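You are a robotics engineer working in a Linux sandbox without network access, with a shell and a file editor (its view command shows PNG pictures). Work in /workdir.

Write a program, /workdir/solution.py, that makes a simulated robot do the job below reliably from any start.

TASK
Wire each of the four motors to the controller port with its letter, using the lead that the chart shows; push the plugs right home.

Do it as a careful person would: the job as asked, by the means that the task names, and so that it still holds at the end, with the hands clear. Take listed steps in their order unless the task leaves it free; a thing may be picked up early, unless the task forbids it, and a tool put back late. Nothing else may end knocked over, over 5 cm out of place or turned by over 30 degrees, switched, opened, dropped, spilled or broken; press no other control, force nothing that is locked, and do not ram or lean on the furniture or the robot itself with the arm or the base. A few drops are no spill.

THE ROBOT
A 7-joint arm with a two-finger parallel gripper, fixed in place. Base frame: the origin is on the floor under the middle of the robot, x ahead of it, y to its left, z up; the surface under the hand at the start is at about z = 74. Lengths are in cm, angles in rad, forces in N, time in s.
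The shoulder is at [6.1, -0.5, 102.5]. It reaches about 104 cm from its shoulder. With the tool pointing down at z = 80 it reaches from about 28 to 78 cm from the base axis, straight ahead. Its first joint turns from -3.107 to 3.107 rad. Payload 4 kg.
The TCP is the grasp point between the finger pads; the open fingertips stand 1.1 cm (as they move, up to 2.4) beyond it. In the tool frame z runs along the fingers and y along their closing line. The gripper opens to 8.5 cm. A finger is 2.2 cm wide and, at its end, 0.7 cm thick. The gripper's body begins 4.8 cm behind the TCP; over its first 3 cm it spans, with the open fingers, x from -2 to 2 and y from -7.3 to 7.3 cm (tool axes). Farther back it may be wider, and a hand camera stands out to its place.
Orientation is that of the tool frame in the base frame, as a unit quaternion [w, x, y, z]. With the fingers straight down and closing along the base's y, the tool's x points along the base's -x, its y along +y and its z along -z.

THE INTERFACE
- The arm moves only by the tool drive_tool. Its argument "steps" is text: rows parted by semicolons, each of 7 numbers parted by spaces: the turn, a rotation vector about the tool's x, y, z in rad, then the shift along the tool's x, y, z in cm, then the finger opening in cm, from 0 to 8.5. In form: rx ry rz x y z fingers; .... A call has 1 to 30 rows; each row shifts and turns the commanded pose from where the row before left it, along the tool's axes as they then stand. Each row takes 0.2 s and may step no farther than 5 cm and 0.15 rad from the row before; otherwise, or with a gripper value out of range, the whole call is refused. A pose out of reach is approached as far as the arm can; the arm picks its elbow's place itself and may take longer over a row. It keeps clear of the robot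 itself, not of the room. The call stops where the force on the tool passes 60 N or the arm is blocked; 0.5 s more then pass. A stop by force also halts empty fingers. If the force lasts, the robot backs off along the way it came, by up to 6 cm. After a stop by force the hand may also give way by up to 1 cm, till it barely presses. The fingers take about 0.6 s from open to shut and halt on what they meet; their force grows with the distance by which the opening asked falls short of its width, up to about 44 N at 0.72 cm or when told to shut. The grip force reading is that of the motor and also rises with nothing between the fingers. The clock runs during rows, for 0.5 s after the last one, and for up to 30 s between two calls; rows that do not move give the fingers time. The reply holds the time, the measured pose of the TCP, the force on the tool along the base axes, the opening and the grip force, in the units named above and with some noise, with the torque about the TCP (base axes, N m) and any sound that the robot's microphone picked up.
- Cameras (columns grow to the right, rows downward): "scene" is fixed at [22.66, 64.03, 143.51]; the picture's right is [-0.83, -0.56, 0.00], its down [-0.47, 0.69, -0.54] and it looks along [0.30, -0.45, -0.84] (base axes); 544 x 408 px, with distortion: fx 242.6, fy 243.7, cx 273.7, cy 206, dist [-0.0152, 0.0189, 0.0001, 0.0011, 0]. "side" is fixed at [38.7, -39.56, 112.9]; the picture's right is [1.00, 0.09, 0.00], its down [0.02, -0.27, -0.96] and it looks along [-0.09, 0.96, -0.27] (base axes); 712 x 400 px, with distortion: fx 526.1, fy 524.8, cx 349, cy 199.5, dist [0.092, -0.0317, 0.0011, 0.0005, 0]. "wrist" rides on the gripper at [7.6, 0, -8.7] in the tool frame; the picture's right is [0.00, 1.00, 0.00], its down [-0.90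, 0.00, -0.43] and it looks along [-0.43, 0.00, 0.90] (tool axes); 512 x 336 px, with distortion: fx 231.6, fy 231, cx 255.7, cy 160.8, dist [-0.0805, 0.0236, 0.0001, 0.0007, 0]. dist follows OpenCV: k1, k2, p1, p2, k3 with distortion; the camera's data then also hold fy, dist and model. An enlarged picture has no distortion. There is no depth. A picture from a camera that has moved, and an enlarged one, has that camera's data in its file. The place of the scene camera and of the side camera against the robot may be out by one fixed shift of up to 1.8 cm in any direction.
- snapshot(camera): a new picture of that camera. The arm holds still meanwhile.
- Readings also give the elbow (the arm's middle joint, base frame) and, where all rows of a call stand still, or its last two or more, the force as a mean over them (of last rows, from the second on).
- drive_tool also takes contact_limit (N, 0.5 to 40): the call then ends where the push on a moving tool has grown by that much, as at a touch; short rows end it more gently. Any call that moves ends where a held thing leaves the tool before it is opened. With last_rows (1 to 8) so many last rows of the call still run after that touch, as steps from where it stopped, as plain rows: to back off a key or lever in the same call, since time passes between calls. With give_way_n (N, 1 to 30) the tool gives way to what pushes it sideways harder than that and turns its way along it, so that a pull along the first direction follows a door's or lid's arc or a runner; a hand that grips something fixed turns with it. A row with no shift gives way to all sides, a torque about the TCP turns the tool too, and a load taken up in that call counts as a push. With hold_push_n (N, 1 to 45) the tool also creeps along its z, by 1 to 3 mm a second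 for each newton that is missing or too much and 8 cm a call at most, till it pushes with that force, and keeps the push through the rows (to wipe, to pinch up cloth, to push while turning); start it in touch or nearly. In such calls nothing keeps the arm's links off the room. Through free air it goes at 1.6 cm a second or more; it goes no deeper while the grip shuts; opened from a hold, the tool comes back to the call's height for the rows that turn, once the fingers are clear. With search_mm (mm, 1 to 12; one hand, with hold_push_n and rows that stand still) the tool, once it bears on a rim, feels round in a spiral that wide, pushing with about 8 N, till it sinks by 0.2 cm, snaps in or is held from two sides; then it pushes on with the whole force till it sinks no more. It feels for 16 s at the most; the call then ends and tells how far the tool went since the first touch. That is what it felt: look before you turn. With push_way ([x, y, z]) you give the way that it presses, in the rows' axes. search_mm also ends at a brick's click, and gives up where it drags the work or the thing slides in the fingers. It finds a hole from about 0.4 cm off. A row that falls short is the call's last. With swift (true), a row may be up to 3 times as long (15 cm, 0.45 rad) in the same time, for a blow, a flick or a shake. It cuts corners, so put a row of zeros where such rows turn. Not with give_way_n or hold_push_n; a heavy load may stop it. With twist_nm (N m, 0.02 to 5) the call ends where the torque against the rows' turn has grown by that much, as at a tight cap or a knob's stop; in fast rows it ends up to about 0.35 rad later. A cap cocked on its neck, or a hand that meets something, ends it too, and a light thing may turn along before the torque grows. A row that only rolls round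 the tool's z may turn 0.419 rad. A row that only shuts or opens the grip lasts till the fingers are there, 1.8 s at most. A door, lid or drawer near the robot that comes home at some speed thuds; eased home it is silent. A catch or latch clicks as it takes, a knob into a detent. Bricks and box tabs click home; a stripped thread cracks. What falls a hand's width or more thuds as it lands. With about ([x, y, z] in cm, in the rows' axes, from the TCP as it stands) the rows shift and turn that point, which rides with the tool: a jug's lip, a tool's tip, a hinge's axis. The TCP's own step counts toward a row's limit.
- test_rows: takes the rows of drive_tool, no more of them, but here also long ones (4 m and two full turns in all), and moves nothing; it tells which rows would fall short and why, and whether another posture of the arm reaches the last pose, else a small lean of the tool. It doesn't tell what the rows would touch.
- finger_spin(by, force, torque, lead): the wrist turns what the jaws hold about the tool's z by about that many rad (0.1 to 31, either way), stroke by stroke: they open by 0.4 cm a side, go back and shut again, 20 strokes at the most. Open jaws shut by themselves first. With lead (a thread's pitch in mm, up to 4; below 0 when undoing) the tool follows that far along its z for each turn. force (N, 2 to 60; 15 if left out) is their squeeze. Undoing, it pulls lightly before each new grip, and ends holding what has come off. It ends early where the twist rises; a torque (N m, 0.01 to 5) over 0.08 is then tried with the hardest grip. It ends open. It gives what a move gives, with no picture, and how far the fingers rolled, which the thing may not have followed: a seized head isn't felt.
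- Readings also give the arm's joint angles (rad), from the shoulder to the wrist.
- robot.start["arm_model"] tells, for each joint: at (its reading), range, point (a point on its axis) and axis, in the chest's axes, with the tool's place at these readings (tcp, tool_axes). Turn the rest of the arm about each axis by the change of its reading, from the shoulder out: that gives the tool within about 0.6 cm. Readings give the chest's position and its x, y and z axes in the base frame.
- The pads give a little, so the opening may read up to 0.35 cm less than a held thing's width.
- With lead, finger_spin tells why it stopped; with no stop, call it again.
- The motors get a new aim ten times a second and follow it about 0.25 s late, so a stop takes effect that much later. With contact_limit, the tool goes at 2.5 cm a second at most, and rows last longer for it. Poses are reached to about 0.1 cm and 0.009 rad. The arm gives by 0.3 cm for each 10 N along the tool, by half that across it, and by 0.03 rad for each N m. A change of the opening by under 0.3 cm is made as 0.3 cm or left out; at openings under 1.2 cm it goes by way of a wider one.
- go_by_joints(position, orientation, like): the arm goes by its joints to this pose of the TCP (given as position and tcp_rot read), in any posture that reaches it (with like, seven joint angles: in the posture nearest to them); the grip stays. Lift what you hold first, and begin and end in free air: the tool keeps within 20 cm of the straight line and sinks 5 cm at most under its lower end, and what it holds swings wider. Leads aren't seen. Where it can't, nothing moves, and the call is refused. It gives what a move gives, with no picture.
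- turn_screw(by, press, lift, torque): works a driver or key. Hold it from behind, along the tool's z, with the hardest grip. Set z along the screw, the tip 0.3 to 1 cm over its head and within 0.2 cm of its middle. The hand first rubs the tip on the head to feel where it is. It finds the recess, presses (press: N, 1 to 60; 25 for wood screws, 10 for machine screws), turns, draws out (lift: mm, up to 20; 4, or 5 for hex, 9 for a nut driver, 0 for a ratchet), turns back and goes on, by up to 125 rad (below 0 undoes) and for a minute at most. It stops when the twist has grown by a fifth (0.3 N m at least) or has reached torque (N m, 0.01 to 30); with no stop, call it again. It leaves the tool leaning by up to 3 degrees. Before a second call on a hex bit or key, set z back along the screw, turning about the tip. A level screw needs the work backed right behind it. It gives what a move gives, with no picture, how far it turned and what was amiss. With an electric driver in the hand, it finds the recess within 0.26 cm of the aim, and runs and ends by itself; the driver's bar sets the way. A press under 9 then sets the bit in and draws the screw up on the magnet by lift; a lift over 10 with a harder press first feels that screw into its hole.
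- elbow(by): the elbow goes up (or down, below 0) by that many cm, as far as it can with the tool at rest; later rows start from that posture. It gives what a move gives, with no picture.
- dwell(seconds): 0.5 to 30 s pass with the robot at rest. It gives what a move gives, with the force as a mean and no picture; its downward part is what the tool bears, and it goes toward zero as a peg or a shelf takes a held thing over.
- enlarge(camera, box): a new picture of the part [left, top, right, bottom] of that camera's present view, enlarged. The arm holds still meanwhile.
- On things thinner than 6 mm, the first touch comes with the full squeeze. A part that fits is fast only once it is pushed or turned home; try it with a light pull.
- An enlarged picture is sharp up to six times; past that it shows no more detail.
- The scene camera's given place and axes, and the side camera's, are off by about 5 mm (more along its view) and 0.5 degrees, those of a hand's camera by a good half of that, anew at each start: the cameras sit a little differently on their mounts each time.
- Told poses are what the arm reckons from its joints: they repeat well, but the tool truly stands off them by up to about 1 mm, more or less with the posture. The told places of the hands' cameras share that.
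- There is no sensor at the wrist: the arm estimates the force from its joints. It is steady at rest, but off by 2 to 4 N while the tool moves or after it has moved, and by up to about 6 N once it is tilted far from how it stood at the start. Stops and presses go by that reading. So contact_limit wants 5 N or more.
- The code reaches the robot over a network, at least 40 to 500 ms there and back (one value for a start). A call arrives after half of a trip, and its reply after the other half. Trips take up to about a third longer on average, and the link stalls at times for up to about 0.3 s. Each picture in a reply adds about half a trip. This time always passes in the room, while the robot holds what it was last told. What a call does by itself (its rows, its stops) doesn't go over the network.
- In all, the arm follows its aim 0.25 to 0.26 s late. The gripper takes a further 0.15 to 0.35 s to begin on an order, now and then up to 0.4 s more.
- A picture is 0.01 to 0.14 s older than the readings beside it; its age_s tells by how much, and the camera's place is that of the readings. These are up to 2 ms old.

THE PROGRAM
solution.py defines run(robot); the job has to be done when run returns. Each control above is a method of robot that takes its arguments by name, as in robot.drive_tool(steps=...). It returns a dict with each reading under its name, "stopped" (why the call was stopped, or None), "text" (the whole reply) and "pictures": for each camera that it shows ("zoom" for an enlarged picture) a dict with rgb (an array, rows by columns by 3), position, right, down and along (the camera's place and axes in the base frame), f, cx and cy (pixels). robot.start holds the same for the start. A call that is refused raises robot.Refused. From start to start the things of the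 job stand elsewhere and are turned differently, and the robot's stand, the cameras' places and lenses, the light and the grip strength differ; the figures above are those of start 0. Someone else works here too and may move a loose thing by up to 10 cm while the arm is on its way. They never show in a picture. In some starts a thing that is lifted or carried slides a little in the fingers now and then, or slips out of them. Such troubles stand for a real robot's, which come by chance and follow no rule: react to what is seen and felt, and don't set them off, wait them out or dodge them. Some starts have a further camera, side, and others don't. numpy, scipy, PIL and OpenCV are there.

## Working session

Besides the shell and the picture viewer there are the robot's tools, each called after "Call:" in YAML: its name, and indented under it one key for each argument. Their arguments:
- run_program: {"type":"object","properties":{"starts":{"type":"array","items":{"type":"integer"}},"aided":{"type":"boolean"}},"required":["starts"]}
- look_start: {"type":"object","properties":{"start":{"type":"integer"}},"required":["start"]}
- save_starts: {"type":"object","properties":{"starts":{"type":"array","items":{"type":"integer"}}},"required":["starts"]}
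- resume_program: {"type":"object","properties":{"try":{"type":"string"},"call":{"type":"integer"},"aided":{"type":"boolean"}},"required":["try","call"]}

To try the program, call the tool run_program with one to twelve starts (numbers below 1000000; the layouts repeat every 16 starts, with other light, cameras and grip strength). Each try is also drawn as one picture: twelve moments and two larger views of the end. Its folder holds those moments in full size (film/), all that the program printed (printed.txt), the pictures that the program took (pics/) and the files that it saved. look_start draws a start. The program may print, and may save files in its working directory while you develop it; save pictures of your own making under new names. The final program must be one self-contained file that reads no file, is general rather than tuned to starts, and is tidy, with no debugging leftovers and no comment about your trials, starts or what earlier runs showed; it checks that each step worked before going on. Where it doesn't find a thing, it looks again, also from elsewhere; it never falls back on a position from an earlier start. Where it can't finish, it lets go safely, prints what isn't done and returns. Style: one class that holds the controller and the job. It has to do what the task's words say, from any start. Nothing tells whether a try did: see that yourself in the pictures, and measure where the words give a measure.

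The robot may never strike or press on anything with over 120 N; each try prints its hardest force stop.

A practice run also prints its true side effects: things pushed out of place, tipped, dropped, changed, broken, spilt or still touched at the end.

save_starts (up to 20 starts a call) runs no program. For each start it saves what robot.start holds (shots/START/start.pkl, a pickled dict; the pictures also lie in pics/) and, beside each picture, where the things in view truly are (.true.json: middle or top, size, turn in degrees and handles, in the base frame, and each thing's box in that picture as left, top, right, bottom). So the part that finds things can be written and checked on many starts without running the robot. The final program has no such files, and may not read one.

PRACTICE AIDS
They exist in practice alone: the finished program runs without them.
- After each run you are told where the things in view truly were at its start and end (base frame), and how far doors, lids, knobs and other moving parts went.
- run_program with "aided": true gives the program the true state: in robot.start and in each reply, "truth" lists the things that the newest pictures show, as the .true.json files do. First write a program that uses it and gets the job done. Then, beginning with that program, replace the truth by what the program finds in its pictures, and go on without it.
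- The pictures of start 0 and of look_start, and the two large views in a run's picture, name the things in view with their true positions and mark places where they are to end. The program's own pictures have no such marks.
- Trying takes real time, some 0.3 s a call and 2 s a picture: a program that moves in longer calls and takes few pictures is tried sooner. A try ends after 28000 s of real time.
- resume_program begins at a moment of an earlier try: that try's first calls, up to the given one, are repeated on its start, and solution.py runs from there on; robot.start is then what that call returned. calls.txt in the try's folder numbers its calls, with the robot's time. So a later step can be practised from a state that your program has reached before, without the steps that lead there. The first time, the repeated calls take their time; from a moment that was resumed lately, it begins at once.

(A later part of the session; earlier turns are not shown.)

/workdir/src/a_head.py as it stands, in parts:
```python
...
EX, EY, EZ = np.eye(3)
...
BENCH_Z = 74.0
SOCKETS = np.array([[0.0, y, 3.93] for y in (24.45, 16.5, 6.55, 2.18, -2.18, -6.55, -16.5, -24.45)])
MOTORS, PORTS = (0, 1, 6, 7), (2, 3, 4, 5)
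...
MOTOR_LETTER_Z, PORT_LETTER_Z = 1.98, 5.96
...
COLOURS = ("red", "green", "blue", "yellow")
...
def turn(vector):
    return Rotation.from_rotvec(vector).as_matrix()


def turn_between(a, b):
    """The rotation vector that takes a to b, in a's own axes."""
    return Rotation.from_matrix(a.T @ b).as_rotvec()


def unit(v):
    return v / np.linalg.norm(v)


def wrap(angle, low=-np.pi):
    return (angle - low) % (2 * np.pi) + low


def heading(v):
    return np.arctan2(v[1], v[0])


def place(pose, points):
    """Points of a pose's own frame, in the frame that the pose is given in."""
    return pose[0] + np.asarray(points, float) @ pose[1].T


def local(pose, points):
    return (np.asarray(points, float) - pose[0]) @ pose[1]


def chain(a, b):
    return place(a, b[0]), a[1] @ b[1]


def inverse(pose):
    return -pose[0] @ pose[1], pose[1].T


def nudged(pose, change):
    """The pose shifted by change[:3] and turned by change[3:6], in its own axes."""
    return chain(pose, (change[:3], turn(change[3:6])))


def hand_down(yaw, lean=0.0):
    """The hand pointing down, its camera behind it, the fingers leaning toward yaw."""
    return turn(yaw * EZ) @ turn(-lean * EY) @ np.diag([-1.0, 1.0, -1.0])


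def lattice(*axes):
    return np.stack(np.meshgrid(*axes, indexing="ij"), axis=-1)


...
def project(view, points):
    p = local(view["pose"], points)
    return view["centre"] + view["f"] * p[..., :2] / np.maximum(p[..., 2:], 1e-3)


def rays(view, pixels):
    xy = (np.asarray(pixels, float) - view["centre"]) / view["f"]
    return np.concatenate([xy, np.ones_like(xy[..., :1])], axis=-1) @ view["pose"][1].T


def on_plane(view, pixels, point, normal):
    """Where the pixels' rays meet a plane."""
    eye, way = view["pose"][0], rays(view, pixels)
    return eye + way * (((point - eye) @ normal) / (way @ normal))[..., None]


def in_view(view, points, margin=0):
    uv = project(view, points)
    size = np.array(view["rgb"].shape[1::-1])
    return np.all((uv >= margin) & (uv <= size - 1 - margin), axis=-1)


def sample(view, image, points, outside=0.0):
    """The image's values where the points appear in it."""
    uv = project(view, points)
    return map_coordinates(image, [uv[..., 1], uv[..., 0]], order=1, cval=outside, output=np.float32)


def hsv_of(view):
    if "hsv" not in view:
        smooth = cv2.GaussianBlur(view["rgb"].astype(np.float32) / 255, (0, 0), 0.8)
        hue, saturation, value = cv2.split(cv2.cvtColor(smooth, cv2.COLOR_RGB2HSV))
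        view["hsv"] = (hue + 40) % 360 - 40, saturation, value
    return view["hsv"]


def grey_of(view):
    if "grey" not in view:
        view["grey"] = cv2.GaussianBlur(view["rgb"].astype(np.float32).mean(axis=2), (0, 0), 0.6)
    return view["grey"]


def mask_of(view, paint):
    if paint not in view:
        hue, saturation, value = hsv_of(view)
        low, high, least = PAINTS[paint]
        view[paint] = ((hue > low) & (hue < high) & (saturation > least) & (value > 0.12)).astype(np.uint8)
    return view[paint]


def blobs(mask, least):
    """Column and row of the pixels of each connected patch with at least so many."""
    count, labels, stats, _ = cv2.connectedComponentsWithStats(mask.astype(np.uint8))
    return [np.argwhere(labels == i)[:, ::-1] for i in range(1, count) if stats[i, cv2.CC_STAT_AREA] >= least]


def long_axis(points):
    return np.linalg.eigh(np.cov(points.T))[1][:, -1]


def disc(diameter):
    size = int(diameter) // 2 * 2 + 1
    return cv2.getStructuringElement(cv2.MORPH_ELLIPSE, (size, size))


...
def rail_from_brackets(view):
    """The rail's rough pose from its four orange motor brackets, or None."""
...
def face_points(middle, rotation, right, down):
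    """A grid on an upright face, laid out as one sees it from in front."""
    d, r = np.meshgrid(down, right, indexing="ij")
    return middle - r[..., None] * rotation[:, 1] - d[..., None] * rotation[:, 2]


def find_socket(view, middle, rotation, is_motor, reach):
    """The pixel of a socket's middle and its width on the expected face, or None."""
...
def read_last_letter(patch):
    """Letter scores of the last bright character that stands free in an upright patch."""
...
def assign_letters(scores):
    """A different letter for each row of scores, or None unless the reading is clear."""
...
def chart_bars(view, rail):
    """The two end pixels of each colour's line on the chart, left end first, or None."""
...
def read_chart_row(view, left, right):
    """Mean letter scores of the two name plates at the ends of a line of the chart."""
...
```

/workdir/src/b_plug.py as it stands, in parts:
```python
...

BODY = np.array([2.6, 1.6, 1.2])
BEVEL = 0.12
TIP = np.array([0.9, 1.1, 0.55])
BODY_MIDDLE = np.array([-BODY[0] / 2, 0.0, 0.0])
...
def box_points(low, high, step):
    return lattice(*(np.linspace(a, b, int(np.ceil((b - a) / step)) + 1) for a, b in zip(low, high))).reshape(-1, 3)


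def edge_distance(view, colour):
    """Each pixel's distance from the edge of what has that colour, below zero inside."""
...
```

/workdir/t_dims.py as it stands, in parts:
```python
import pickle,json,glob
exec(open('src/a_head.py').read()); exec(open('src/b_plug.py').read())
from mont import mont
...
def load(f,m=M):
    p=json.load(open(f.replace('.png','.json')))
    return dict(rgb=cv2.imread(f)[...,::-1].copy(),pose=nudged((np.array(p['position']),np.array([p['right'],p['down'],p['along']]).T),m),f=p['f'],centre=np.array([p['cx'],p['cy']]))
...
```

View /workdir/v/a.png

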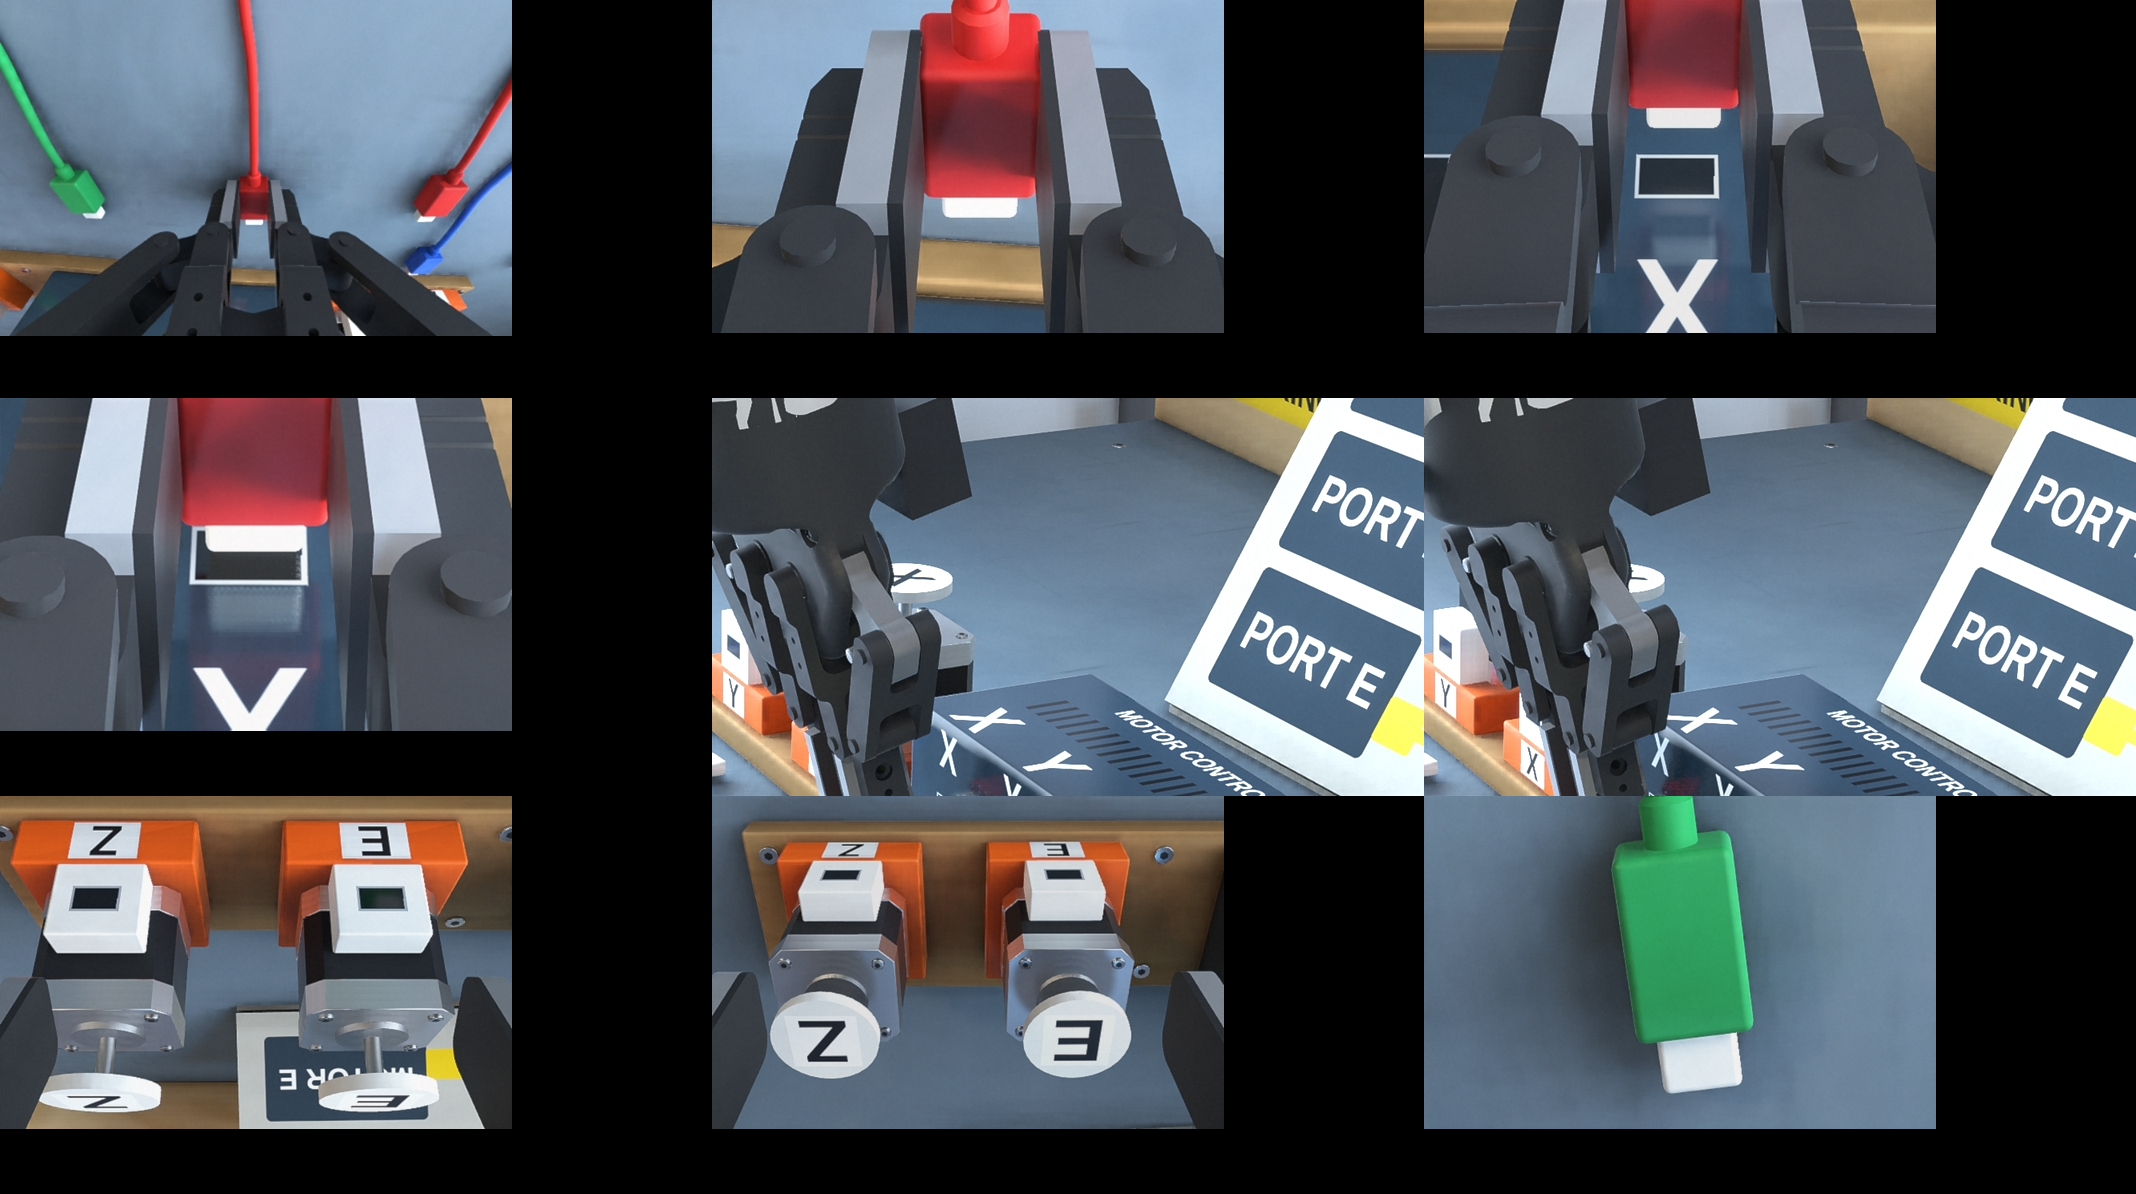

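```bash
cd /workdir && python3 - <<'EOF'
s=open('src/b_plug.py').read()
s=s.replace("BODY = np.array([2.6, 1.6, 1.2])\nBEVEL = 0.12","BODY = np.array([2.55, 1.6, 1.2])\nBEVEL = 0.16")
s=s.rstrip('\n')+'''


def cover(views, paints, points):
    """For each point, the share of the views showing it in which it has one of the paints."""
    seen = sum(in_view(view, points).astype(np.float32) for view in views)
    return sum(sample(view, mask_of(view, paint), points) for view in views for paint in paints) / np.maximum(seen, 1)


def whiteness(view, points):
    _, saturation, value = hsv_of(view)
    return sample(view, np.float32((saturation < 0.2) & (value > np.median(value))), points).mean()


def lying(middle, yaw, roll=0.0):
    """The pose of a level plug, from the middle of its body."""
    return chain((middle, turn(yaw * EZ) @ turn(roll * EX)), (-BODY_MIDDLE, np.eye(3)))


def likeness(views, colour, plug):
    """How far the views bear out a cable behind the plug and a white tip in front of it."""
    tail = place(plug, box_points([-BODY[0] - 1.6, -0.15, 0], [-BODY[0] - 0.3, 0.15, 0], 0.1))
    tip = place(plug, box_points([0.5, -0.35, 0.25], [0.8, 0.35, 0.25], 0.1))
    showing = [view for view in views if in_view(view, tip).all()]
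    return (cover(views, [colour], tail).mean() - cover(views, [colour], tip).mean()
            + max((whiteness(view, tip) for view in showing), default=0.0))


def spot_plugs(views, colour, frame, xs, ys):
    """Rough poses of the plugs of a colour that lie on a patch of the bench, the likeliest first."""
    cells = place(frame, lattice(xs, ys, [0.75])[:, :, 0])
    step = xs[1] - xs[0]
    own = np.uint8(cover(views, [colour], cells) > 0.45)
    other = cover(views, [c for c in COLOURS if c != colour], cells) > 0.1
    hidden = cv2.morphologyEx(own, cv2.MORPH_CLOSE, disc(0.9 / step)) & cv2.dilate(np.uint8(other), disc(3))
    thick = cv2.morphologyEx(own | hidden, cv2.MORPH_OPEN, disc(1.0 / step))
    plugs = []
    for pixels in blobs(thick, 1.8 / step ** 2):
        points = cells[pixels[:, 1], pixels[:, 0]]
        if len(points) * step ** 2 < 12:
            middle = np.array([*points.mean(axis=0)[:2], frame[0][2] + BODY[2] / 2])
            yaws = heading(long_axis(points[:, :2])) + np.add.outer([0, np.pi], [0, -0.15, 0.15, -0.3, 0.3]).ravel()
            plugs.append(max(((likeness(views, colour, lying(middle, yaw)), lying(middle, yaw)) for yaw in yaws),
                             key=lambda choice: choice[0]))
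    return [plug for score, plug in sorted(plugs, key=lambda choice: -choice[0]) if score > 0.25]


def front_gap(view, colour, socket):
    """How far the body of a plug that points into the socket stands off its face, or None."""
    sight = unit(place(socket, [0, 0, BODY[2] / 2]) - view["pose"][0]) @ socket[1]
    shoulder = np.array([-BEVEL, 0, BODY[2] / 2 - BEVEL]) + BEVEL * unit(np.array([-sight[2], 0, sight[0]]))
    gaps = np.arange(2.0, -0.6, -0.01)
    points = place(socket, shoulder + lattice(-gaps, np.linspace(-0.45, 0.45, 10), [0.0])[:, :, 0])
    covered = np.median(sample(view, edge_distance(view, colour), points, 50.0), axis=1) < 0
    return gaps[covered].min() if covered.any() else None


# ---------------------------------------------------------------------------- the hand

FINGER_END, FINGER_HALF = 2.4, 1.1
WIDE, AROUND_PLUG, LOOSE = 8.5, 3.0, 2.5
LEANS = (0.25, 0.12, 0.36, 0.0)
CARRY_Z = 8.5

# Two postures with the wrist turned over, which leave the last joint room to both sides.
# The first joint counts from the way to the hand.
POSTURES = np.array([[-0.75, 0.56, -1.1, 2.0, -2.1, -0.9, -1.06], [0.75, 0.56, 1.1, 2.0, 2.1, -0.9, 1.06]])


def hand_hull(opening):
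    """Points that fill out the gripper and its camera, in the tool's frame."""
    parts = [box_points([4.5, -2.7, -12], [10.6, 2.7, -7], 1.0), box_points([-4.3, -4.3, -12], [4.3, 4.3, -9], 1.0)]
    for z in np.arange(FINGER_END, -9, -0.7):
        deep = np.interp(z, [-3, -1], [2.0, FINGER_HALF])
        wide = np.interp(z, [-6, -2.3, -1, 1.5, 2.4], [6.9, *(opening / 2 + np.array([3.5, 1.8, 1.5, 0.8]))])
        parts.append(box_points([-deep, -wide, z], [deep, wide, z], 0.7))
    return np.concatenate(parts)


def grasp_of(plug, lean, over_bench=0.15):
    """The hand's pose for taking a plug by its sides, with its front left free."""
    yaw = heading(plug[1][:, 0])
    middle = place(plug, BODY_MIDDLE)
    ahead = BODY[0] / 2 - 0.42 - FINGER_END * np.sin(lean) - FINGER_HALF * np.cos(lean)
    lowest = max(BENCH_Z + over_bench, middle[2] - BODY[2] / 2 - 0.1)
    height = lowest + FINGER_END * np.cos(lean) + FINGER_HALF * abs(np.sin(lean))
    return np.array([*middle[:2], height]) + ahead * turn(yaw * EZ)[:, 0], hand_down(yaw, lean)


def shifted(pose, shift):
    return pose[0] + shift, pose[1]


def yaw_of(rotation):
    return heading(rotation[:, 1]) - np.pi / 2
'''
open('src/b_plug.py','w').write(s)
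EOF
cat > src/c_job.py <<'EOF'


class Wiring:
    """Drives the arm and wires the motors."""

    def __init__(self, robot):
        self.robot = robot
        self.reading = robot.start
        self.opening = WIDE
        self.lens = robot.start["pictures"]["wrist"]
        self.told_camera = chain(inverse(self.hand), self.view_of(self.lens)["pose"])
        self.camera = self.told_camera
        self.rail = None
        self.sockets = {}
        self.letters = {}
        self.pairs = {}
        self.home = {}
        self.setbacks = dict.fromkeys(COLOURS, 0)

    # ------------------------------------------------------------------------ moving

    @property
    def hand(self):
        w, x, y, z = self.reading["tcp_rot"]
        return np.array(self.reading["position"], float), Rotation.from_quat([x, y, z, w]).as_matrix()

    def rows_through(self, poses, step=4.5, swing=0.14):
        """Rows for straight moves through the poses; the hand never turns by way of facing the robot."""
        back = (heading(self.rail[1][:, 0]) if self.rail else 0.0) - np.pi
        rows, last = [], self.hand
        for goal in poses:
            start = last
            yaws = [wrap(yaw_of(pose[1]), back) for pose in (start, goal)]
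            level, level_goal = (turn(-yaw * EZ) @ pose[1] for yaw, pose in zip(yaws, (start, goal)))
            tilt, spin, shift = turn_between(level, level_goal), yaws[1] - yaws[0], goal[0] - start[0]
            count = int(max(np.linalg.norm(shift) / step, (abs(spin) + np.linalg.norm(tilt)) / swing)) + 1
            for share in np.arange(1, count + 1) / count:
                pose = start[0] + share * shift, turn((yaws[0] + share * spin) * EZ) @ level @ turn(share * tilt)
                rows.append([*turn_between(last[1], pose[1]), *local(last, pose[0]), self.opening])
                last = pose
        return rows

    @staticmethod
    def text_of(rows):
        return "; ".join(" ".join(f"{value:.5f}" for value in row) for row in rows)

    def drive(self, rows, **options):
        """Runs the rows and tells whether they ran to their end."""
        for first in range(0, len(rows), 30):
            self.reading = self.robot.drive_tool(steps=self.text_of(rows[first:first + 30]), **options)
            if self.reading["stopped"]:
                return False
        return True

    def move(self, *poses, step=4.5, **options):
        return self.drive(self.rows_through(poses, step), **options) and self.is_at(poses[-1], 0.6, 0.05)

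    def is_at(self, pose, distance, angle):
        position, rotation = self.hand
        return (np.linalg.norm(pose[0] - position) < distance
                and np.linalg.norm(turn_between(rotation, pose[1])) < angle)

    def settle(self, pose, distance, **options):
        """Moves to the pose and corrects what is left over."""
        for _ in range(3):
            if not self.move(pose, **options):
                return False
            if self.is_at(pose, distance, 0.015):
                break
        return True

    def set_fingers(self, opening):
        self.opening = opening
        self.drive([[0, 0, 0, 0, 0, 0, opening]] * 2)

    def can_reach(self, *poses):
        rows = self.rows_through(poses, step=20, swing=0.7)
        return "short" not in self.robot.test_rows(steps=self.text_of(rows))["text"]

    def over_rail(self, x, y, z, lean=0.0):
        """A pose of the hand, given in the rail's frame."""
        return chain(self.rail, (np.array([x, y, z]), hand_down(0.0, lean)))

    def travel(self, pose):
        """Takes the empty hand to a pose, by a way that stays above the rail and the leads."""
        ends = [shifted(end, max(0.0, BENCH_Z + 14 - end[0][2]) * EZ) for end in (self.hand, pose)]
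        return self.move(*(end for end, low in zip(ends, (self.hand, pose)) if end[0][2] > low[0][2] + 0.1), pose)

    def take_posture(self, posture):
        """Changes the arm's posture, high above the bench."""
        for lean in (0.25, 0.0, 0.5):
            position, rotation = self.over_rail(-12, 0, 36, lean)
            self.travel((position, self.hand[1]))
            x, y, z, w = Rotation.from_matrix(rotation).as_quat()
            like = posture + heading(position) * np.eye(7)[0]
            try:
                self.reading = self.robot.go_by_joints(
                    position=position.tolist(), orientation=[w, x, y, z], like=like.tolist())
                return
            except self.robot.Refused:
                continue

    # ------------------------------------------------------------------------ looking

    @staticmethod
    def view_of(picture):
        axes = np.array([picture["right"], picture["down"], picture["along"]], float).T
        pose = np.array(picture["position"], float), Rotation.from_matrix(axes).as_matrix()
        return {"rgb": np.array(picture["rgb"], np.uint8), "pose": pose, "f": picture["f"],
                "centre": np.array([picture["cx"], picture["cy"]])}

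    def enlarge(self, camera, box=None):
        height, width = self.robot.start["pictures"][camera]["rgb"].shape[:2]
        reply = self.robot.enlarge(camera=camera, box=[int(v) for v in box or (0, 0, width, height)])
        view = self.view_of(reply["pictures"]["zoom"])
        if camera == "wrist":
            view["hand"] = chain(view["pose"], inverse(self.told_camera))
            view["pose"] = chain(view["hand"], self.camera)
        return view

    def look_at(self, points):
        """A picture from the hand, enlarged as far as the points allow."""
        seen = local(chain(self.hand, self.camera), np.reshape(points, (-1, 3)))
        xy = np.clip(seen[:, :2] / np.maximum(seen[:, 2:], 1), -1.3, 1.3)
        square = (xy ** 2).sum(axis=1, keepdims=True)
        k1, k2 = self.lens.get("dist", (0, 0))[:2]
        uv = [self.lens["cx"], self.lens["cy"]] + self.lens["f"] * xy * (1 + k1 * square + k2 * square ** 2)
        size = np.array(self.lens["rgb"].shape[1::-1])
        half = size / 2 * np.clip((np.ptp(uv, axis=0) / size).max(), 1 / 6, 1)
        middle = np.clip((uv.min(axis=0) + uv.max(axis=0)) / 2, half, size - half)
        return self.enlarge("wrist", [*(middle - half), *(middle + half)])

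    def facing(self, point, distance, yaw, lean):
        """The hand's pose from which its camera looks straight at a point."""
        rotation = self.rail[1] @ hand_down(yaw, lean)
        return point - rotation @ place(self.camera, distance * EZ), rotation

    # ------------------------------------------------------------------------ the rail

    def find_rail(self):
        """Finds the rail roughly, from the fixed cameras or else by looking round with the hand."""
        position, rotation = self.hand
        self.move((np.array([*position[:2], max(position[2], BENCH_Z + 36)]), rotation))
        places = [("scene", None), ("wrist", None), ("side", None)] + [("wrist", way) for way in (0.8, 0.0, -0.8, 1.5)]
        for camera, way in places:
            if camera not in self.robot.start["pictures"]:
                continue
            if way is not None:
                self.move((turn(way * EZ) @ [48, 0, BENCH_Z + 38], hand_down(way - 0.3, 0.3)))
            self.rail = rail_from_brackets(self.enlarge(camera))
            if self.rail and 35 < np.linalg.norm(self.rail[0][:2]) < 100:
                self.take_posture(POSTURES[0])
                self.travel(self.over_rail(-6, 0, 32))
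                self.rail = rail_from_brackets(self.enlarge("wrist"))
                if self.rail:
                    return
        raise RuntimeError("the rail was not found")

    def measure_rail(self):
        """Measures the sockets and the hand camera's place, and reads the sockets' letters."""
        sightings, scores = [], {index: [] for index in range(len(SOCKETS))}
        rounds = [[(0.0, 0.4, 21), (0.45, 0.55, 19), (-0.45, 0.2, 20)], [(0.2, 0.3, 24), (-0.2, 0.5, 22)]]
        for angles in rounds:
            for group in (MOTORS[:2], PORTS, MOTORS[2:]):
                for yaw, lean, distance in angles:
                    self.travel(self.facing(place(self.rail, SOCKETS[list(group)].mean(axis=0)), distance, yaw, lean))
                    reach = 2.0 if len(sightings) < 4 else 1.0
                    corners = box_points([0, -0.9 - reach, -2.2 - reach], [0, 0.9 + reach, 2.2 + reach], 9)
                    view = self.look_at(place(self.rail, SOCKETS[list(group), None] + corners))
                    for index in group:
                        sightings += self.sight_socket(view, index, reach, scores[index])
                    if sightings:
                        self.adjust(sightings)
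            read = [assign_letters([np.mean(scores[i] or [np.zeros(4)], axis=0) for i in group])
                    for group in (MOTORS, PORTS)]
            if all(read) and len({index for index, _, _ in sightings}) >= 7 and len(sightings) >= 14:
                self.letters = dict(zip(MOTORS + PORTS, read[0] + read[1]))
                return
        raise RuntimeError("the sockets and their letters were not made out")

    def sight_socket(self, view, index, reach, scores):
        """The sighting of a socket in a view, if any; the scores of its letter are added to scores."""
        rotation, is_motor = self.rail[1], index in MOTORS
        found = find_socket(view, place(self.rail, SOCKETS[index]), rotation, is_motor, reach)
        if found is None:
            return []
        middle = on_plane(view, found[0], self.rail[0], rotation[:, 0])
        middle[2] += (MOTOR_LETTER_Z if is_motor else PORT_LETTER_Z) - SOCKETS[index, 2]
        span = np.arange(-0.85, 0.85, 0.025)
        patch = sample(view, grey_of(view), face_points(middle, rotation, span, span))
        scores.append(read_last_letter(-patch if is_motor else patch))
        return [(index, view["hand"], local((np.zeros(3), view["pose"][1]), rays(view, found[0])))]

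    def adjust(self, sightings):
        """Fits the rail's pose, each socket's place and the camera's mount to the sightings."""
        rail = np.array([*self.rail[0][:2], BENCH_Z]), self.rail[1]
        spread = np.array([2, 2, 0.12, 0.05] + [0.3] * 3 + [0.005] * 3 + [0.06] * 9)
        groups = np.array([0, 0, 1, 1, 1, 1, 2, 2])

        def unpack(x):
            frame = nudged(rail, np.array([*x[:3], 0, 0, x[3]]))
            return frame, nudged(self.told_camera, x[4:10]), place(frame, SOCKETS + x[10:].reshape(3, 3)[groups])

        def residuals(x):
            _, camera, sockets = unpack(x)
            seen = np.array([local(chain(hand, camera), sockets[index]) for index, hand, _ in sightings])
            misses = (seen[:, :2] - seen[:, 2:] * [ray[:2] for _, _, ray in sightings]).ravel() / 0.04
            return np.concatenate([misses / (1 + 0.1 * misses ** 2) ** 0.25, x / spread])

        self.rail, self.camera, sockets = unpack(least_squares(residuals, np.zeros(19), x_scale=spread).x)
        self.sockets = {index: (socket, self.rail[1]) for index, socket in enumerate(sockets)}

    def read_chart(self):
        """Reads which lead goes with which letter, and so finds each lead's pair of sockets."""
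        for x, y, z, lean in ((0, 0, 37, 0.6), (-3, 10, 38, 0.55), (-3, -10, 38, 0.55), (-10, 0, 34, 0.7)):
            self.travel(self.over_rail(x, y, z, lean))
            view = self.look_at(place(self.rail, box_points([14, -24, 0], [14, 24, 0], 99).tolist() + [[36, 0, 24]]))
            bars = chart_bars(view, self.rail)
            if bars is None:
                continue
            scores = []
            for ends in bars:
                wider = ends.mean(axis=0) + 2.9 * (ends - ends.mean(axis=0))
                close = self.look_at(view["pose"][0] + 30 * rays(view, wider))
                scores.append(read_chart_row(close, *project(close, view["pose"][0] + 30 * rays(view, ends))))
            letters = assign_letters(scores)
            if letters:
                self.pairs = {colour: sorted(index for index in self.letters if self.letters[index] == letter)
                              for colour, letter in zip(COLOURS, letters)}
                return
        raise RuntimeError("the chart was not read")
EOF
cat > src/z_run.py <<'EOF'


def run(robot):
    Wiring(robot).work()
EOF
cat > dev_base.py <<'EOF'

# ======================= development wrapper (not in the final file) =======================
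import pickle, time, traceback
np.set_printoptions(precision=2, suppress=True, linewidth=200)
_LOG = open('log.txt', 'w')
def log(*a):
    print(*a, file=_LOG, flush=True)
class Spy:
    def __init__(s, r): s.r = r; s.start = r.start; s.Refused = r.Refused; s.n = 0; s.truth = r.start.get('truth'); s.pic = 0
    def __getattr__(s, name):
        def call(**kw):
            s.n += 1
            try: out = getattr(s.r, name)(**kw)
            except s.r.Refused as e:
                log('   #%d REFUSED' % s.n, name, e); raise
            if out.get('truth'): s.truth = out['truth']
            if name == 'test_rows':
                if 'short' in out['text']: log('   #%d test' % s.n, out['text'][:170])
            elif name != 'enlarge':
                extra = [l for l in out['text'].split('\n') if not l.startswith(('clock', 'position', 'tcp_rot', 'force', 'torque', 'width', 'gripper_force', 'joint', 'elbow', 'chest', 'truth'))]
                if extra or out['stopped'] or VERBOSE: log('   #%d' % s.n, name[:5], out.get('clock'), out.get('position'), out.get('force'), out.get('width'), np.array(out.get('joint angles', [])), str(extra)[:200])
            return out
        return call
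VERBOSE = False
EOF
cat > dev_t1.py <<'EOF'
VERBOSE = True
class Dev(Wiring):
    def enlarge(self, camera, box=None):
        v = super().enlarge(camera, box); log('   #%d pic' % self.robot.n, camera, v['rgb'].shape, round(v['f'])); return v
    def sight_socket(self, view, index, reach, scores):
        out = super().sight_socket(view, index, reach, scores)
        log('     socket', index, bool(out), scores[-1] if out else ''); return out
    def adjust(self, sightings):
        super().adjust(sightings)
        m = chain(inverse(self.told_camera), self.camera)
        seen = np.array([local(chain(h, self.camera), self.sockets[i][0]) for i, h, _ in sightings])
        miss = seen[:, :2] - seen[:, 2:] * [r[:2] for _, _, r in sightings]
        log('     rail', self.rail[0], np.degrees(heading(self.rail[1][:, 0])).round(2), 'mount', m[0], 1000 * turn_between(np.eye(3), m[1]), 'rms %.3f max %.3f' % (np.sqrt((miss ** 2).mean()), np.abs(miss).max()))
        pickle.dump(sightings, open('sightings.pkl', 'wb'))
def run(robot):
    w = Dev(Spy(robot))
    try:
        w.find_rail(); log('coarse', w.rail[0], np.degrees(heading(w.rail[1][:, 0])))
        w.measure_rail(); log(w.letters)
        w.read_chart(); log(w.pairs)
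    except Exception: log(traceback.format_exc())
    w.travel(w.over_rail(-12, 0, 31))
    vs = [w.enlarge('wrist', b) for b in ([0, 0, 272, 210], [240, 0, 512, 210])]
    pickle.dump((w.rail, w.camera, w.told_camera, vs), open('state.pkl', 'wb'))
    print(w.letters, w.pairs)
EOF
cat > build.sh <<'EOF'
#!/bin/sh
# ./build.sh [dev file]  -> solution.py
cd /workdir
if [ -n "$1" ]; then cat src/a_head.py src/b_plug.py src/c_job.py $(ls src/d_*.py 2>/dev/null) dev_base.py $1 > solution.py
else cat src/a_head.py src/b_plug.py src/c_job.py src/d_*.py src/z_run.py > solution.py; fi
python3 -c "import ast;ast.parse(open('solution.py').read())" && wc -l solution.py
EOF
chmod +x build.sh && ./build.sh dev_t1.py && python3 -c "
import pickle
s=pickle.load(open('shots/0/start.pkl','rb')); print({k:(v if k!='rgb' else v.shape) for k,v in s['pictures']['wrist'].items()})
for i in range(16):
    s=pickle.load(open(f'shots/{i}/start.pkl','rb')); print(i,s['position'],s['tcp_rot'],s['joint angles'],s['chest position'],s['pictures']['wrist']['rgb'].shape,round(s['pictures']['wrist']['f']))"
```

```text
774 solution.py
{'position': array([ 41.23,  24.05, 117.05]), 'right': array([-9.e-04,  1.e+00,  0.e+00]), 'down': array([9.031e-01, 7.000e-04, 4.293e-01]), 'along': array([ 4.293e-01,  4.000e-04, -9.031e-01]), 'f': 231.6, 'cx': 255.7, 'cy': 160.8, 'fy': 231.0, 'dist': array([-0.0805,  0.0236,  0.0001,  0.0007,  0.    ]), 'model': 'radial', 'age_s': 0.1, 'rgb': (336, 512, 3)}
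0 [48.73, 24.03, 108.39] [0.0, 0.0, 1.0, 0.0] [0.248, 0.473, -0.459, 1.168, 0.202, 1.545, 2.473] [0.0, -0.01, 102.47] (336, 512, 3) 232
1 [9.84, 36.29, 111.93] [0.0, -0.001, 1.0, 0.0] [1.442, 0.122, -0.024, 1.492, 0.003, 1.527, 1.677] [-0.0, -0.01, 102.47] (336, 512, 3) 232
2 [52.28, 14.88, 108.1] [0.0, 0.0, 1.0, 0.0] [-0.122, 0.527, -0.785, 1.189, 0.365, 1.564, 2.546] [-0.01, 0.01, 102.46] (336, 512, 3) 232
3 [35.61, 29.08, 101.54] [0.0, 0.0, 1.0, 0.0] [0.723, 0.286, -0.068, 1.621, 0.021, 1.234, 2.347] [-0.01, -0.0, 102.47] (336, 512, 3) 232
4 [31.06, 33.94, 104.31] [0.0, -0.001, 1.0, 0.0] [0.918, 0.281, -0.019, 1.534, 0.005, 1.325, 2.206] [0.0, 0.01, 102.46] (336, 512, 3) 232
5 [5.42, 45.68, 106.35] [-0.001, 0.001, 1.0, 0.001] [1.627, 0.353, 0.07, 1.368, -0.024, 1.421, 1.583] [-0.0, -0.01, 102.47] (336, 512, 3) 232
6 [53.42, -9.95, 101.54] [0.0, 0.0, 1.0, 0.0] [0.239, 0.501, 0.733, 1.403, -0.335, 1.363, -2.642] [-0.0, 0.01, 102.48] (336, 512, 3) 232
7 [24.34, 38.99, 101.42] [0.0, 0.0, 1.0, 0.0] [1.098, 0.323, -0.042, 1.573, 0.014, 1.246, 2.0] [-0.01, 0.01, 102.48] (336, 512, 3) 232
8 [10.3, 44.88, 106.24] [0.002, 0.0, 1.0, 0.001] [1.545, 0.337, 0.101, 1.395, -0.031, 1.408, 1.698] [-0.0, -0.01, 102.49] (336, 512, 3) 232
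9 [15.23, 43.43, 103.15] [0.0, 0.002, 1.0, 0.001] [1.361, 0.339, 0.003, 1.492, -0.002, 1.309, 1.78] [0.0, -0.01, 102.49] (336, 512, 3) 232
10 [28.42, 36.2, 103.28] [0.001, 0.0, 1.0, 0.0] [0.986, 0.297, -0.038, 1.548, 0.014, 1.295, 2.115] [-0.01, 0.0, 102.47] (336, 512, 3) 232
11 [-1.81, 45.95, 101.83] [0.0, 0.0, 1.0, 0.0] [1.641, 0.405, -0.143, 1.442, 0.059, 1.299, 1.353] [0.01, -0.0, 102.48] (336, 512, 3) 232
12 [3.1, 37.54, 107.42] [0.0, 0.001, 1.0, -0.001] [1.644, 0.162, 0.002, 1.59, -0.002, 1.393, 1.496] [0.0, -0.0, 102.48] (336, 512, 3) 232
13 [32.02, 33.11, 105.08] [0.0, 0.002, 1.0, 0.0] [0.902, 0.274, 0.002, 1.518, 0.0, 1.347, 2.238] [-0.01, 0.01, 102.49] (336, 512, 3) 232
14 [14.12, 44.78, 101.52] [0.0, 0.001, 1.0, 0.0] [1.382, 0.377, -0.009, 1.491, 0.003, 1.276, 1.749] [0.01, -0.01, 102.48] (336, 512, 3) 232
15 [38.54, 27.16, 112.12] [0.0, 0.0, 1.0, 0.0] [0.675, 0.264, -0.023, 1.309, 0.005, 1.569, 2.443] [0.01, 0.01, 102.47] (336, 512, 3) 232
```

Call:
run_program:
  starts: [0,6,10]
  aided: true

```text
start 0: the program ran to its end; ended at 55 s after 35 calls; force stops 0; side effects: none; picture: runs/009_start0/film.png
truly, at the start (base frame, cm): blue lead middle [25.1, 50.5, 74.3]; blue plug middle [23.8, 61.8, 74.6], turned -22.0 degrees; blue plug middle [34.0, 57.5, 74.6], turned -23.0 degrees; red lead middle [25.0, 43.7, 74.4]; red plug middle [25.3, 55.0, 74.6], turned -28.0 degrees; red plug middle [33.4, 50.4, 74.6], turned -24.0 degrees; green lead middle [36.3, 31.1, 74.3]; green plug middle [37.6, 42.4, 74.6], turned -35.0 degrees; green plug middle [46.6, 36.1, 74.6], turned -35.0 degrees; yellow lead middle [49.3, 30.0, 74.3]; yellow plug middle [57.5, 38.2, 74.6], turned -76.0 degrees; yellow plug middle [60.2, 27.6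, 74.6], turned -76.0 degrees
truly, at the end (base frame, cm): blue lead middle [25.1, 50.5, 74.3]; blue plug middle [23.8, 61.8, 74.6], turned -22.0 degrees; blue plug middle [34.0, 57.5, 74.6], turned -23.0 degrees; red lead middle [25.0, 43.7, 74.4]; red plug middle [25.3, 55.0, 74.6], turned -28.0 degrees; red plug middle [33.4, 50.4, 74.6], turned -24.0 degrees; green lead middle [36.3, 31.1, 74.3]; green plug middle [37.6, 42.4, 74.6], turned -35.0 degrees; green plug middle [46.6, 36.1, 74.6], turned -35.0 degrees; yellow lead middle [49.3, 30.0, 74.3]; yellow plug middle [57.5, 38.2, 74.6], turned -76.0 degrees; yellow plug middle [60.2, 27.6, 74.6], turned -76.0 degrees; wiring chart middle [57.3, 68.0, 87.3], turned -45.0 degrees
{0: 'Y', 1: 'X', 6: 'E', 7: 'Z', 2: 'X', 3: 'Y', 4: 'Z', 5: 'E'} {}

start 6: the program ran to its end; ended at 53 s after 34 calls; force stops 0; side effects: none; picture: runs/009_start6/film.png
truly, at the start (base frame, cm): blue lead middle [41.4, 26.8, 74.3]; blue plug middle [50.9, 33.1, 74.6], turned -85.0 degrees; blue plug middle [51.8, 22.1, 74.6], turned -85.0 degrees; red lead middle [35.0, 11.3, 74.3]; red plug middle [44.1, 18.1, 74.6], turned -83.0 degrees; red plug middle [45.6, 7.2, 74.6], turned -83.0 degrees; green lead middle [37.1, -9.3, 74.3]; green plug middle [46.4, -3.0, 74.6], turned -83.0 degrees; green plug middle [47.7, -13.9, 74.6], turned -83.0 degrees; yellow lead middle [29.8, -21.3, 74.3]; yellow plug middle [39.6, -15.7, 74.6], turned -90.0 degrees; yellow plug middle [39.7, -26.7, 74.6], turned -90.0 degrees; wiring chart middle [84.2, 1.3, 87.3], turned -87.0 degrees
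truly, at the end (base frame, cm): blue lead middle [41.4, 26.8, 74.3]; blue plug middle [50.9, 33.1, 74.6], turned -85.0 degrees; blue plug middle [51.8, 22.1, 74.6], turned -85.0 degrees; red lead middle [35.0, 11.3, 74.3]; red plug middle [44.1, 18.1, 74.6], turned -83.0 degrees; red plug middle [45.6, 7.2, 74.6], turned -83.0 degrees; green lead middle [37.1, -9.3, 74.3]; green plug middle [46.4, -3.0, 74.6], turned -83.0 degrees; green plug middle [47.7, -13.9, 74.6], turned -83.0 degrees; yellow lead middle [29.8, -21.3, 74.3]; yellow plug middle [39.6, -15.7, 74.6], turned -90.0 degrees; yellow plug middle [39.7, -26.7, 74.6], turned -90.0 degrees
{0: 'Y', 1: 'X', 6: 'E', 7: 'Z', 2: 'X', 3: 'Y', 4: 'Z', 5: 'E'} {'red': [1, 2], 'green': [0, 3], 'blue': [4, 7], 'yellow': [5, 6]}

start 10: the program ran to its end; ended at 49 s after 33 calls; force stops 0; side effects: none; picture: runs/009_start10/film.png
truly, at the start (base frame, cm): blue lead middle [23.2, 54.0, 74.3]; blue plug middle [25.1, 65.2, 74.6], turned -38.0 degrees; blue plug middle [33.7, 58.4, 74.6], turned -38.0 degrees; red lead middle [42.0, 36.0, 74.3]; red plug middle [41.2, 47.1, 74.6], turned -31.0 degrees; red plug middle [51.7, 42.5, 74.6], turned -26.0 degrees; green lead middle [38.0, 32.8, 74.4]; green plug middle [45.4, 41.4, 74.6], turned -71.0 degrees; green plug middle [49.1, 31.1, 74.6], turned -65.0 degrees; yellow lead middle [74.9, 9.5, 74.3]; yellow plug middle [74.4, 20.9, 74.6], turned -27.0 degrees; yellow plug middle [84.2, 15.9, 74.6], turned -27.0 degrees
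truly, at the end (base frame, cm): blue lead middle [23.2, 54.0, 74.3]; blue plug middle [25.1, 65.2, 74.6], turned -38.0 degrees; blue plug middle [33.7, 58.4, 74.6], turned -38.0 degrees; red lead middle [42.0, 36.0, 74.3]; red plug middle [41.2, 47.1, 74.6], turned -31.0 degrees; red plug middle [51.7, 42.5, 74.6], turned -26.0 degrees; green lead middle [38.0, 32.8, 74.4]; green plug middle [45.4, 41.4, 74.6], turned -71.0 degrees; green plug middle [49.1, 31.1, 74.6], turned -65.0 degrees; yellow lead middle [74.9, 9.5, 74.3]; yellow plug middle [74.4, 20.9, 74.6], turned -27.0 degrees; yellow plug middle [84.2, 15.9, 74.6], turned -27.0 degrees; wiring chart middle [67.5, 64.8, 87.3], turned -29.0 degrees
{0: 'Y', 1: 'X', 6: 'E', 7: 'Z', 2: 'X', 3: 'Y', 4: 'Z', 5: 'E'} {'red': [1, 2], 'green': [0, 3], 'blue': [4, 7], 'yellow': [5, 6]}
```

```bash
cd /workdir && cut -c1-190 runs/009_start0/log.txt; grep -E "rail|coarse" runs/009_start6/log.txt runs/009_start10/log.txt | cut -c1-170; ls runs/009_start0/pics/*.png | tail -9
```

```text
   #1 drive 0.8 [48.75, 24.05, 109.98] [0.2, -2.9, -0.1] 8.53 [ 0.25  0.47 -0.46  1.12  0.2   1.59  2.48] []
   #2 pic scene (410, 544, 3) 244
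   #3 drive 4.2 [36.31, 48.16, 110.03] [-0.5, -0.1, -0.9] 8.53 [ 0.84  0.7  -0.47  0.72  0.3   1.76  1.99] []
   #4 go_by 17.0 [36.27, 48.21, 110.04] [0.7, -1.3, -0.2] 8.53 [ 0.53  0.63 -1.07  1.12 -2.44 -1.47 -0.66] []
   #5 drive 18.4 [40.49, 52.46, 105.99] [-1.3, -1.2, -0.2] 8.53 [ 0.83  0.97 -0.94  0.43 -2.37 -1.89 -0.4 ] []
   #6 pic wrist (333, 512, 3) 213
coarse [46.73 54.73 74.  ] 45.00000000000001
   #7 drive 21.1 [28.44, 65.44, 86.68] [-0.1, -1.4, 1.8] 8.53 [ 0.98  0.98 -0.78  1.22 -2.07 -1.01 -1.17] []
   #8 pic wrist (333, 512, 3) 663
     socket 0 True [ 0.44  0.95  0.22 -0.09]
     socket 1 True [ 0.96  0.45  0.36 -0.11]
     rail [46.2  54.27 74.  ] 45.17 mount [-0.    0.03 -0.01] [-0.19 -0.   -0.09] rms 0.001 max 0.001
   #9 drive 23.6 [30.07, 63.91, 84.87] [0.2, -1.2, -1.1] 8.53 [ 0.75  0.94 -0.82  1.54 -1.83 -0.59 -0.94] []
   #10 pic wrist (333, 512, 3) 605
     socket 0 True [ 0.46  0.97  0.25 -0.1 ]
     socket 1 True [ 0.95  0.41  0.38 -0.15]
     rail [46.  54.3 74. ] 45.04 mount [ 0.13 -0.02 -0.11] [-0.23  1.27  0.64] rms 0.007 max 0.012
   #11 drive 27.0 [28.95, 67.68, 86.86] [-0.3, -1.1, -1.3] 8.53 [ 1.13  1.16 -0.74  0.65 -2.28 -1.41 -1.24] []
   #12 pic wrist (333, 512, 3) 826
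     socket 0 True [ 0.47  0.95  0.22 -0.1 ]
     socket 1 True [ 0.94  0.41  0.33 -0.11]
     rail [45.95 54.39 74.01] 45.08 mount [ 0.21  0.02 -0.09] [0.01 1.82 0.57] rms 0.010 max 0.017
   #13 drive 29.4 [42.26, 50.3, 86.76] [-0.4, -0.5, -0.7] 8.53 [ 0.5   0.85 -0.85  1.58 -2.04 -0.78 -1.01] []
   #14 pic wrist (333, 512, 3) 565
     socket 2 True [ 0.94  0.39  0.39 -0.16]
     socket 3 True [ 0.49  0.99  0.25 -0.11]
     socket 4 True [0.39 0.22 0.96 0.35]
     socket 5 True [-0.13 -0.11  0.33  0.94]
     rail [45.94 54.34 74.01] 45.0 mount [ 0.2   0.02 -0.08] [0.01 2.11 1.61] rms 0.009 max 0.015
   #15 drive 31.7 [44.63, 49.63, 84.8] [-1.0, -1.5, 0.2] 8.53 [ 0.25  0.95 -0.96  1.7  -1.9  -0.51 -0.55] []
   #16 pic wrist (333, 512, 3) 549
     socket 2 True [ 0.96  0.42  0.38 -0.17]
     socket 3 True [ 0.48  0.98  0.23 -0.11]
     socket 4 True [0.39 0.22 0.95 0.34]
     socket 5 True [-0.12 -0.1   0.34  0.94]
     rail [45.94 54.31 74.02] 44.96 mount [ 0.17  0.03 -0.1 ] [0.55 2.93 2.19] rms 0.010 max 0.020
   #17 drive 34.9 [43.27, 53.13, 86.89] [-0.1, -0.7, -0.6] 8.53 [ 0.69  0.98 -0.77  1.14 -2.29 -1.17 -1.16] []
   #18 pic wrist (333, 512, 3) 569
     socket 2 True [ 0.94  0.4   0.39 -0.16]
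     socket 3 True [ 0.48  0.97  0.24 -0.12]
     socket 4 True [0.39 0.23 0.95 0.34]
     socket 5 True [-0.12 -0.1   0.32  0.94]
     rail [45.96 54.34 74.03] 45.01 mount [ 0.14  0.05 -0.09] [0.19 3.68 1.72] rms 0.011 max 0.028
   #19 drive 37.4 [56.9, 36.0, 86.68] [-0.7, -1.6, 0.2] 8.53 [ 0.06  0.9  -0.95  1.57 -2.12 -0.75 -0.55] []
   #20 pic wrist (333, 512, 3) 809
     socket 6 True [-0.15 -0.13  0.27  0.89]
     socket 7 True [0.37 0.19 0.89 0.34]
     rail [45.97 54.33 74.03] 45.03 mount [ 0.14  0.05 -0.09] [0.18 3.83 1.51] rms 0.011 max 0.028
   #21 drive 39.9 [59.04, 35.06, 84.81] [-0.3, -1.3, -1.2] 8.53 [-0.19  1.12 -1.18  1.55 -2.11 -0.68  0.08] []
   #22 pic wrist (333, 512, 3) 773
     socket 6 True [-0.15 -0.14  0.27  0.89]
     socket 7 True [0.38 0.2  0.9  0.32]
     rail [45.97 54.34 74.03] 45.05 mount [ 0.15  0.04 -0.09] [-0.24  3.76  1.31] rms 0.011 max 0.029
   #23 drive 43.0 [57.81, 38.7, 86.83] [1.2, -0.5, -0.2] 8.53 [ 0.31  0.97 -0.82  1.19 -2.29 -1.12 -0.84] []
   #24 pic wrist (333, 512, 3) 826
     socket 6 True [-0.14 -0.16  0.25  0.87]
     socket 7 True [0.39 0.19 0.9  0.32]
     rail [45.97 54.34 74.03] 45.04 mount [ 0.16  0.04 -0.09] [-0.12  3.66  1.46] rms 0.011 max 0.029
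{0: 'Y', 1: 'X', 6: 'E', 7: 'Z', 2: 'X', 3: 'Y', 4: 'Z', 5: 'E'}
   #25 drive 46.3 [45.98, 54.24, 111.07] [-2.0, -1.0, 0.0] 8.53 [ 0.48  0.64 -1.    1.2  -2.24 -1.07 -0.7 ] []
   #26 pic wrist (333, 512, 3) 440
   #27 drive 48.8 [36.79, 59.24, 112.06] [0.1, -0.7, 0.1] 8.53 [ 0.74  0.66 -0.96  1.08 -2.23 -1.24 -0.81] []
   #28 pic wrist (333, 512, 3) 479
   #29 drive 50.9 [50.98, 45.07, 112.09] [0.9, -1.3, -0.1] 8.53 [ 0.21  0.61 -1.11  1.24 -2.35 -1.11 -0.49] []
   #30 pic wrist (333, 512, 3) 484
   #31 drive 52.6 [38.8, 47.34, 108.08] [0.9, -3.6, 1.2] 8.53 [ 0.3   0.38 -1.03  1.72 -2.2  -0.73 -0.97] []
   #32 pic wrist (333, 512, 3) 497
Traceback (most recent call last):
  File "solution.py", line 769, in run
    w.read_chart(); log(w.pairs)
    ~~~~~~~~~~~~^^
  File "solution.py", line 725, in read_chart
    raise RuntimeError("the chart was not read")
RuntimeError: the chart was not read

   #33 drive 54.7 [37.52, 45.84, 104.98] [-1.6, -1.0, 0.8] 8.53 [ 0.57  0.79 -1.01  0.96 -2.49 -1.67 -0.56] []
   #34 pic wrist (333, 512, 3) 341
   #35 pic wrist (333, 512, 3) 342
runs/009_start6/log.txt:coarse [56.2  1.  74. ] 0.0
runs/009_start6/log.txt:     rail [55.63  0.96 74.  ] 0.11 mount [ 0.    0.03 -0.01] [-0.17  0.01 -0.08] rms 0.001 max 0.001
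runs/009_start6/log.txt:     rail [55.79  1.   73.99] -0.0 mount [0.04 0.15 0.09] [-0.87  0.34  0.31] rms 0.007 max 0.013
runs/009_start6/log.txt:     rail [55.77  1.08 74.  ] 0.0 mount [0.1  0.17 0.12] [-0.13  1.16  0.59] rms 0.011 max 0.017
runs/009_start6/log.txt:     rail [55.76  1.08 74.  ] -0.02 mount [0.1  0.16 0.13] [-0.09  1.46  1.02] rms 0.009 max 0.016
runs/009_start6/log.txt:     rail [55.78  1.08 73.99] -0.01 mount [0.09 0.17 0.13] [-0.03  2.01  0.88] rms 0.009 max 0.016
runs/009_start6/log.txt:     rail [55.78  1.1  74.  ] -0.03 mount [0.09 0.19 0.15] [0.41 2.9  1.28] rms 0.009 max 0.016
runs/009_start6/log.txt:     rail [55.79  1.09 74.  ] 0.01 mount [0.09 0.19 0.15] [0.42 3.12 0.92] rms 0.008 max 0.016
runs/009_start6/log.txt:     rail [55.79  1.09 74.  ] 0.02 mount [0.08 0.19 0.15] [0.43 3.37 0.86] rms 0.008 max 0.015
runs/009_start6/log.txt:     rail [55.79  1.09 74.  ] 0.01 mount [0.08 0.19 0.15] [0.54 3.5  0.97] rms 0.008 max 0.016
runs/009_start10/log.txt:coarse [56.73 43.73 74.  ] 45.00000000000001
runs/009_start10/log.txt:     rail [56.4  43.41 74.08] 45.2 mount [ 0.   -0.37  0.35] [ 2.12 -0.01 -0.06] rms 0.011 max 0.016
runs/009_start10/log.txt:     rail [56.71 43.67 74.08] 45.37 mount [-0.   -0.17  0.6 ] [ 0.77 -0.62 -0.16] rms 0.012 max 0.026
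runs/009_start10/log.txt:     rail [56.67 43.6  74.08] 45.17 mount [-0.03 -0.18  0.63] [ 0.53 -0.23  0.55] rms 0.011 max 0.022
runs/009_start10/log.txt:     rail [56.62 43.52 74.09] 44.94 mount [-0.04 -0.19  0.67] [ 0.53 -0.15  3.12] rms 0.008 max 0.014
runs/009_start10/log.txt:     rail [56.64 43.54 74.08] 45.0 mount [-0.04 -0.2   0.69] [-0.44 -0.31  3.32] rms 0.009 max 0.019
runs/009_start10/log.txt:     rail [56.6  43.53 74.07] 44.9 mount [-0.   -0.21  0.68] [ 0.11 -0.5   4.  ] rms 0.010 max 0.024
runs/009_start10/log.txt:     rail [56.61 43.52 74.08] 44.91 mount [-0.01 -0.21  0.68] [ 0.09 -0.3   3.95] rms 0.010 max 0.024
runs/009_start10/log.txt:     rail [56.61 43.51 74.08] 44.9 mount [-0.02 -0.2   0.68] [ 0.16 -0.09  4.26] rms 0.011 max 0.024
runs/009_start10/log.txt:     rail [56.61 43.51 74.08] 44.9 mount [-0.02 -0.21  0.68] [ 0.05 -0.09  4.22] rms 0.010 max 0.024
runs/009_start0/pics/024_zoom.png
runs/009_start0/pics/026_zoom.png
runs/009_start0/pics/029_zoom.png
runs/009_start0/pics/032_zoom.png
runs/009_start0/pics/034_zoom.png
runs/009_start0/pics/036_zoom.png
runs/009_start0/pics/039_zoom.png
runs/009_start0/pics/041_zoom.png
runs/009_start0/pics/042_zoom.png
```

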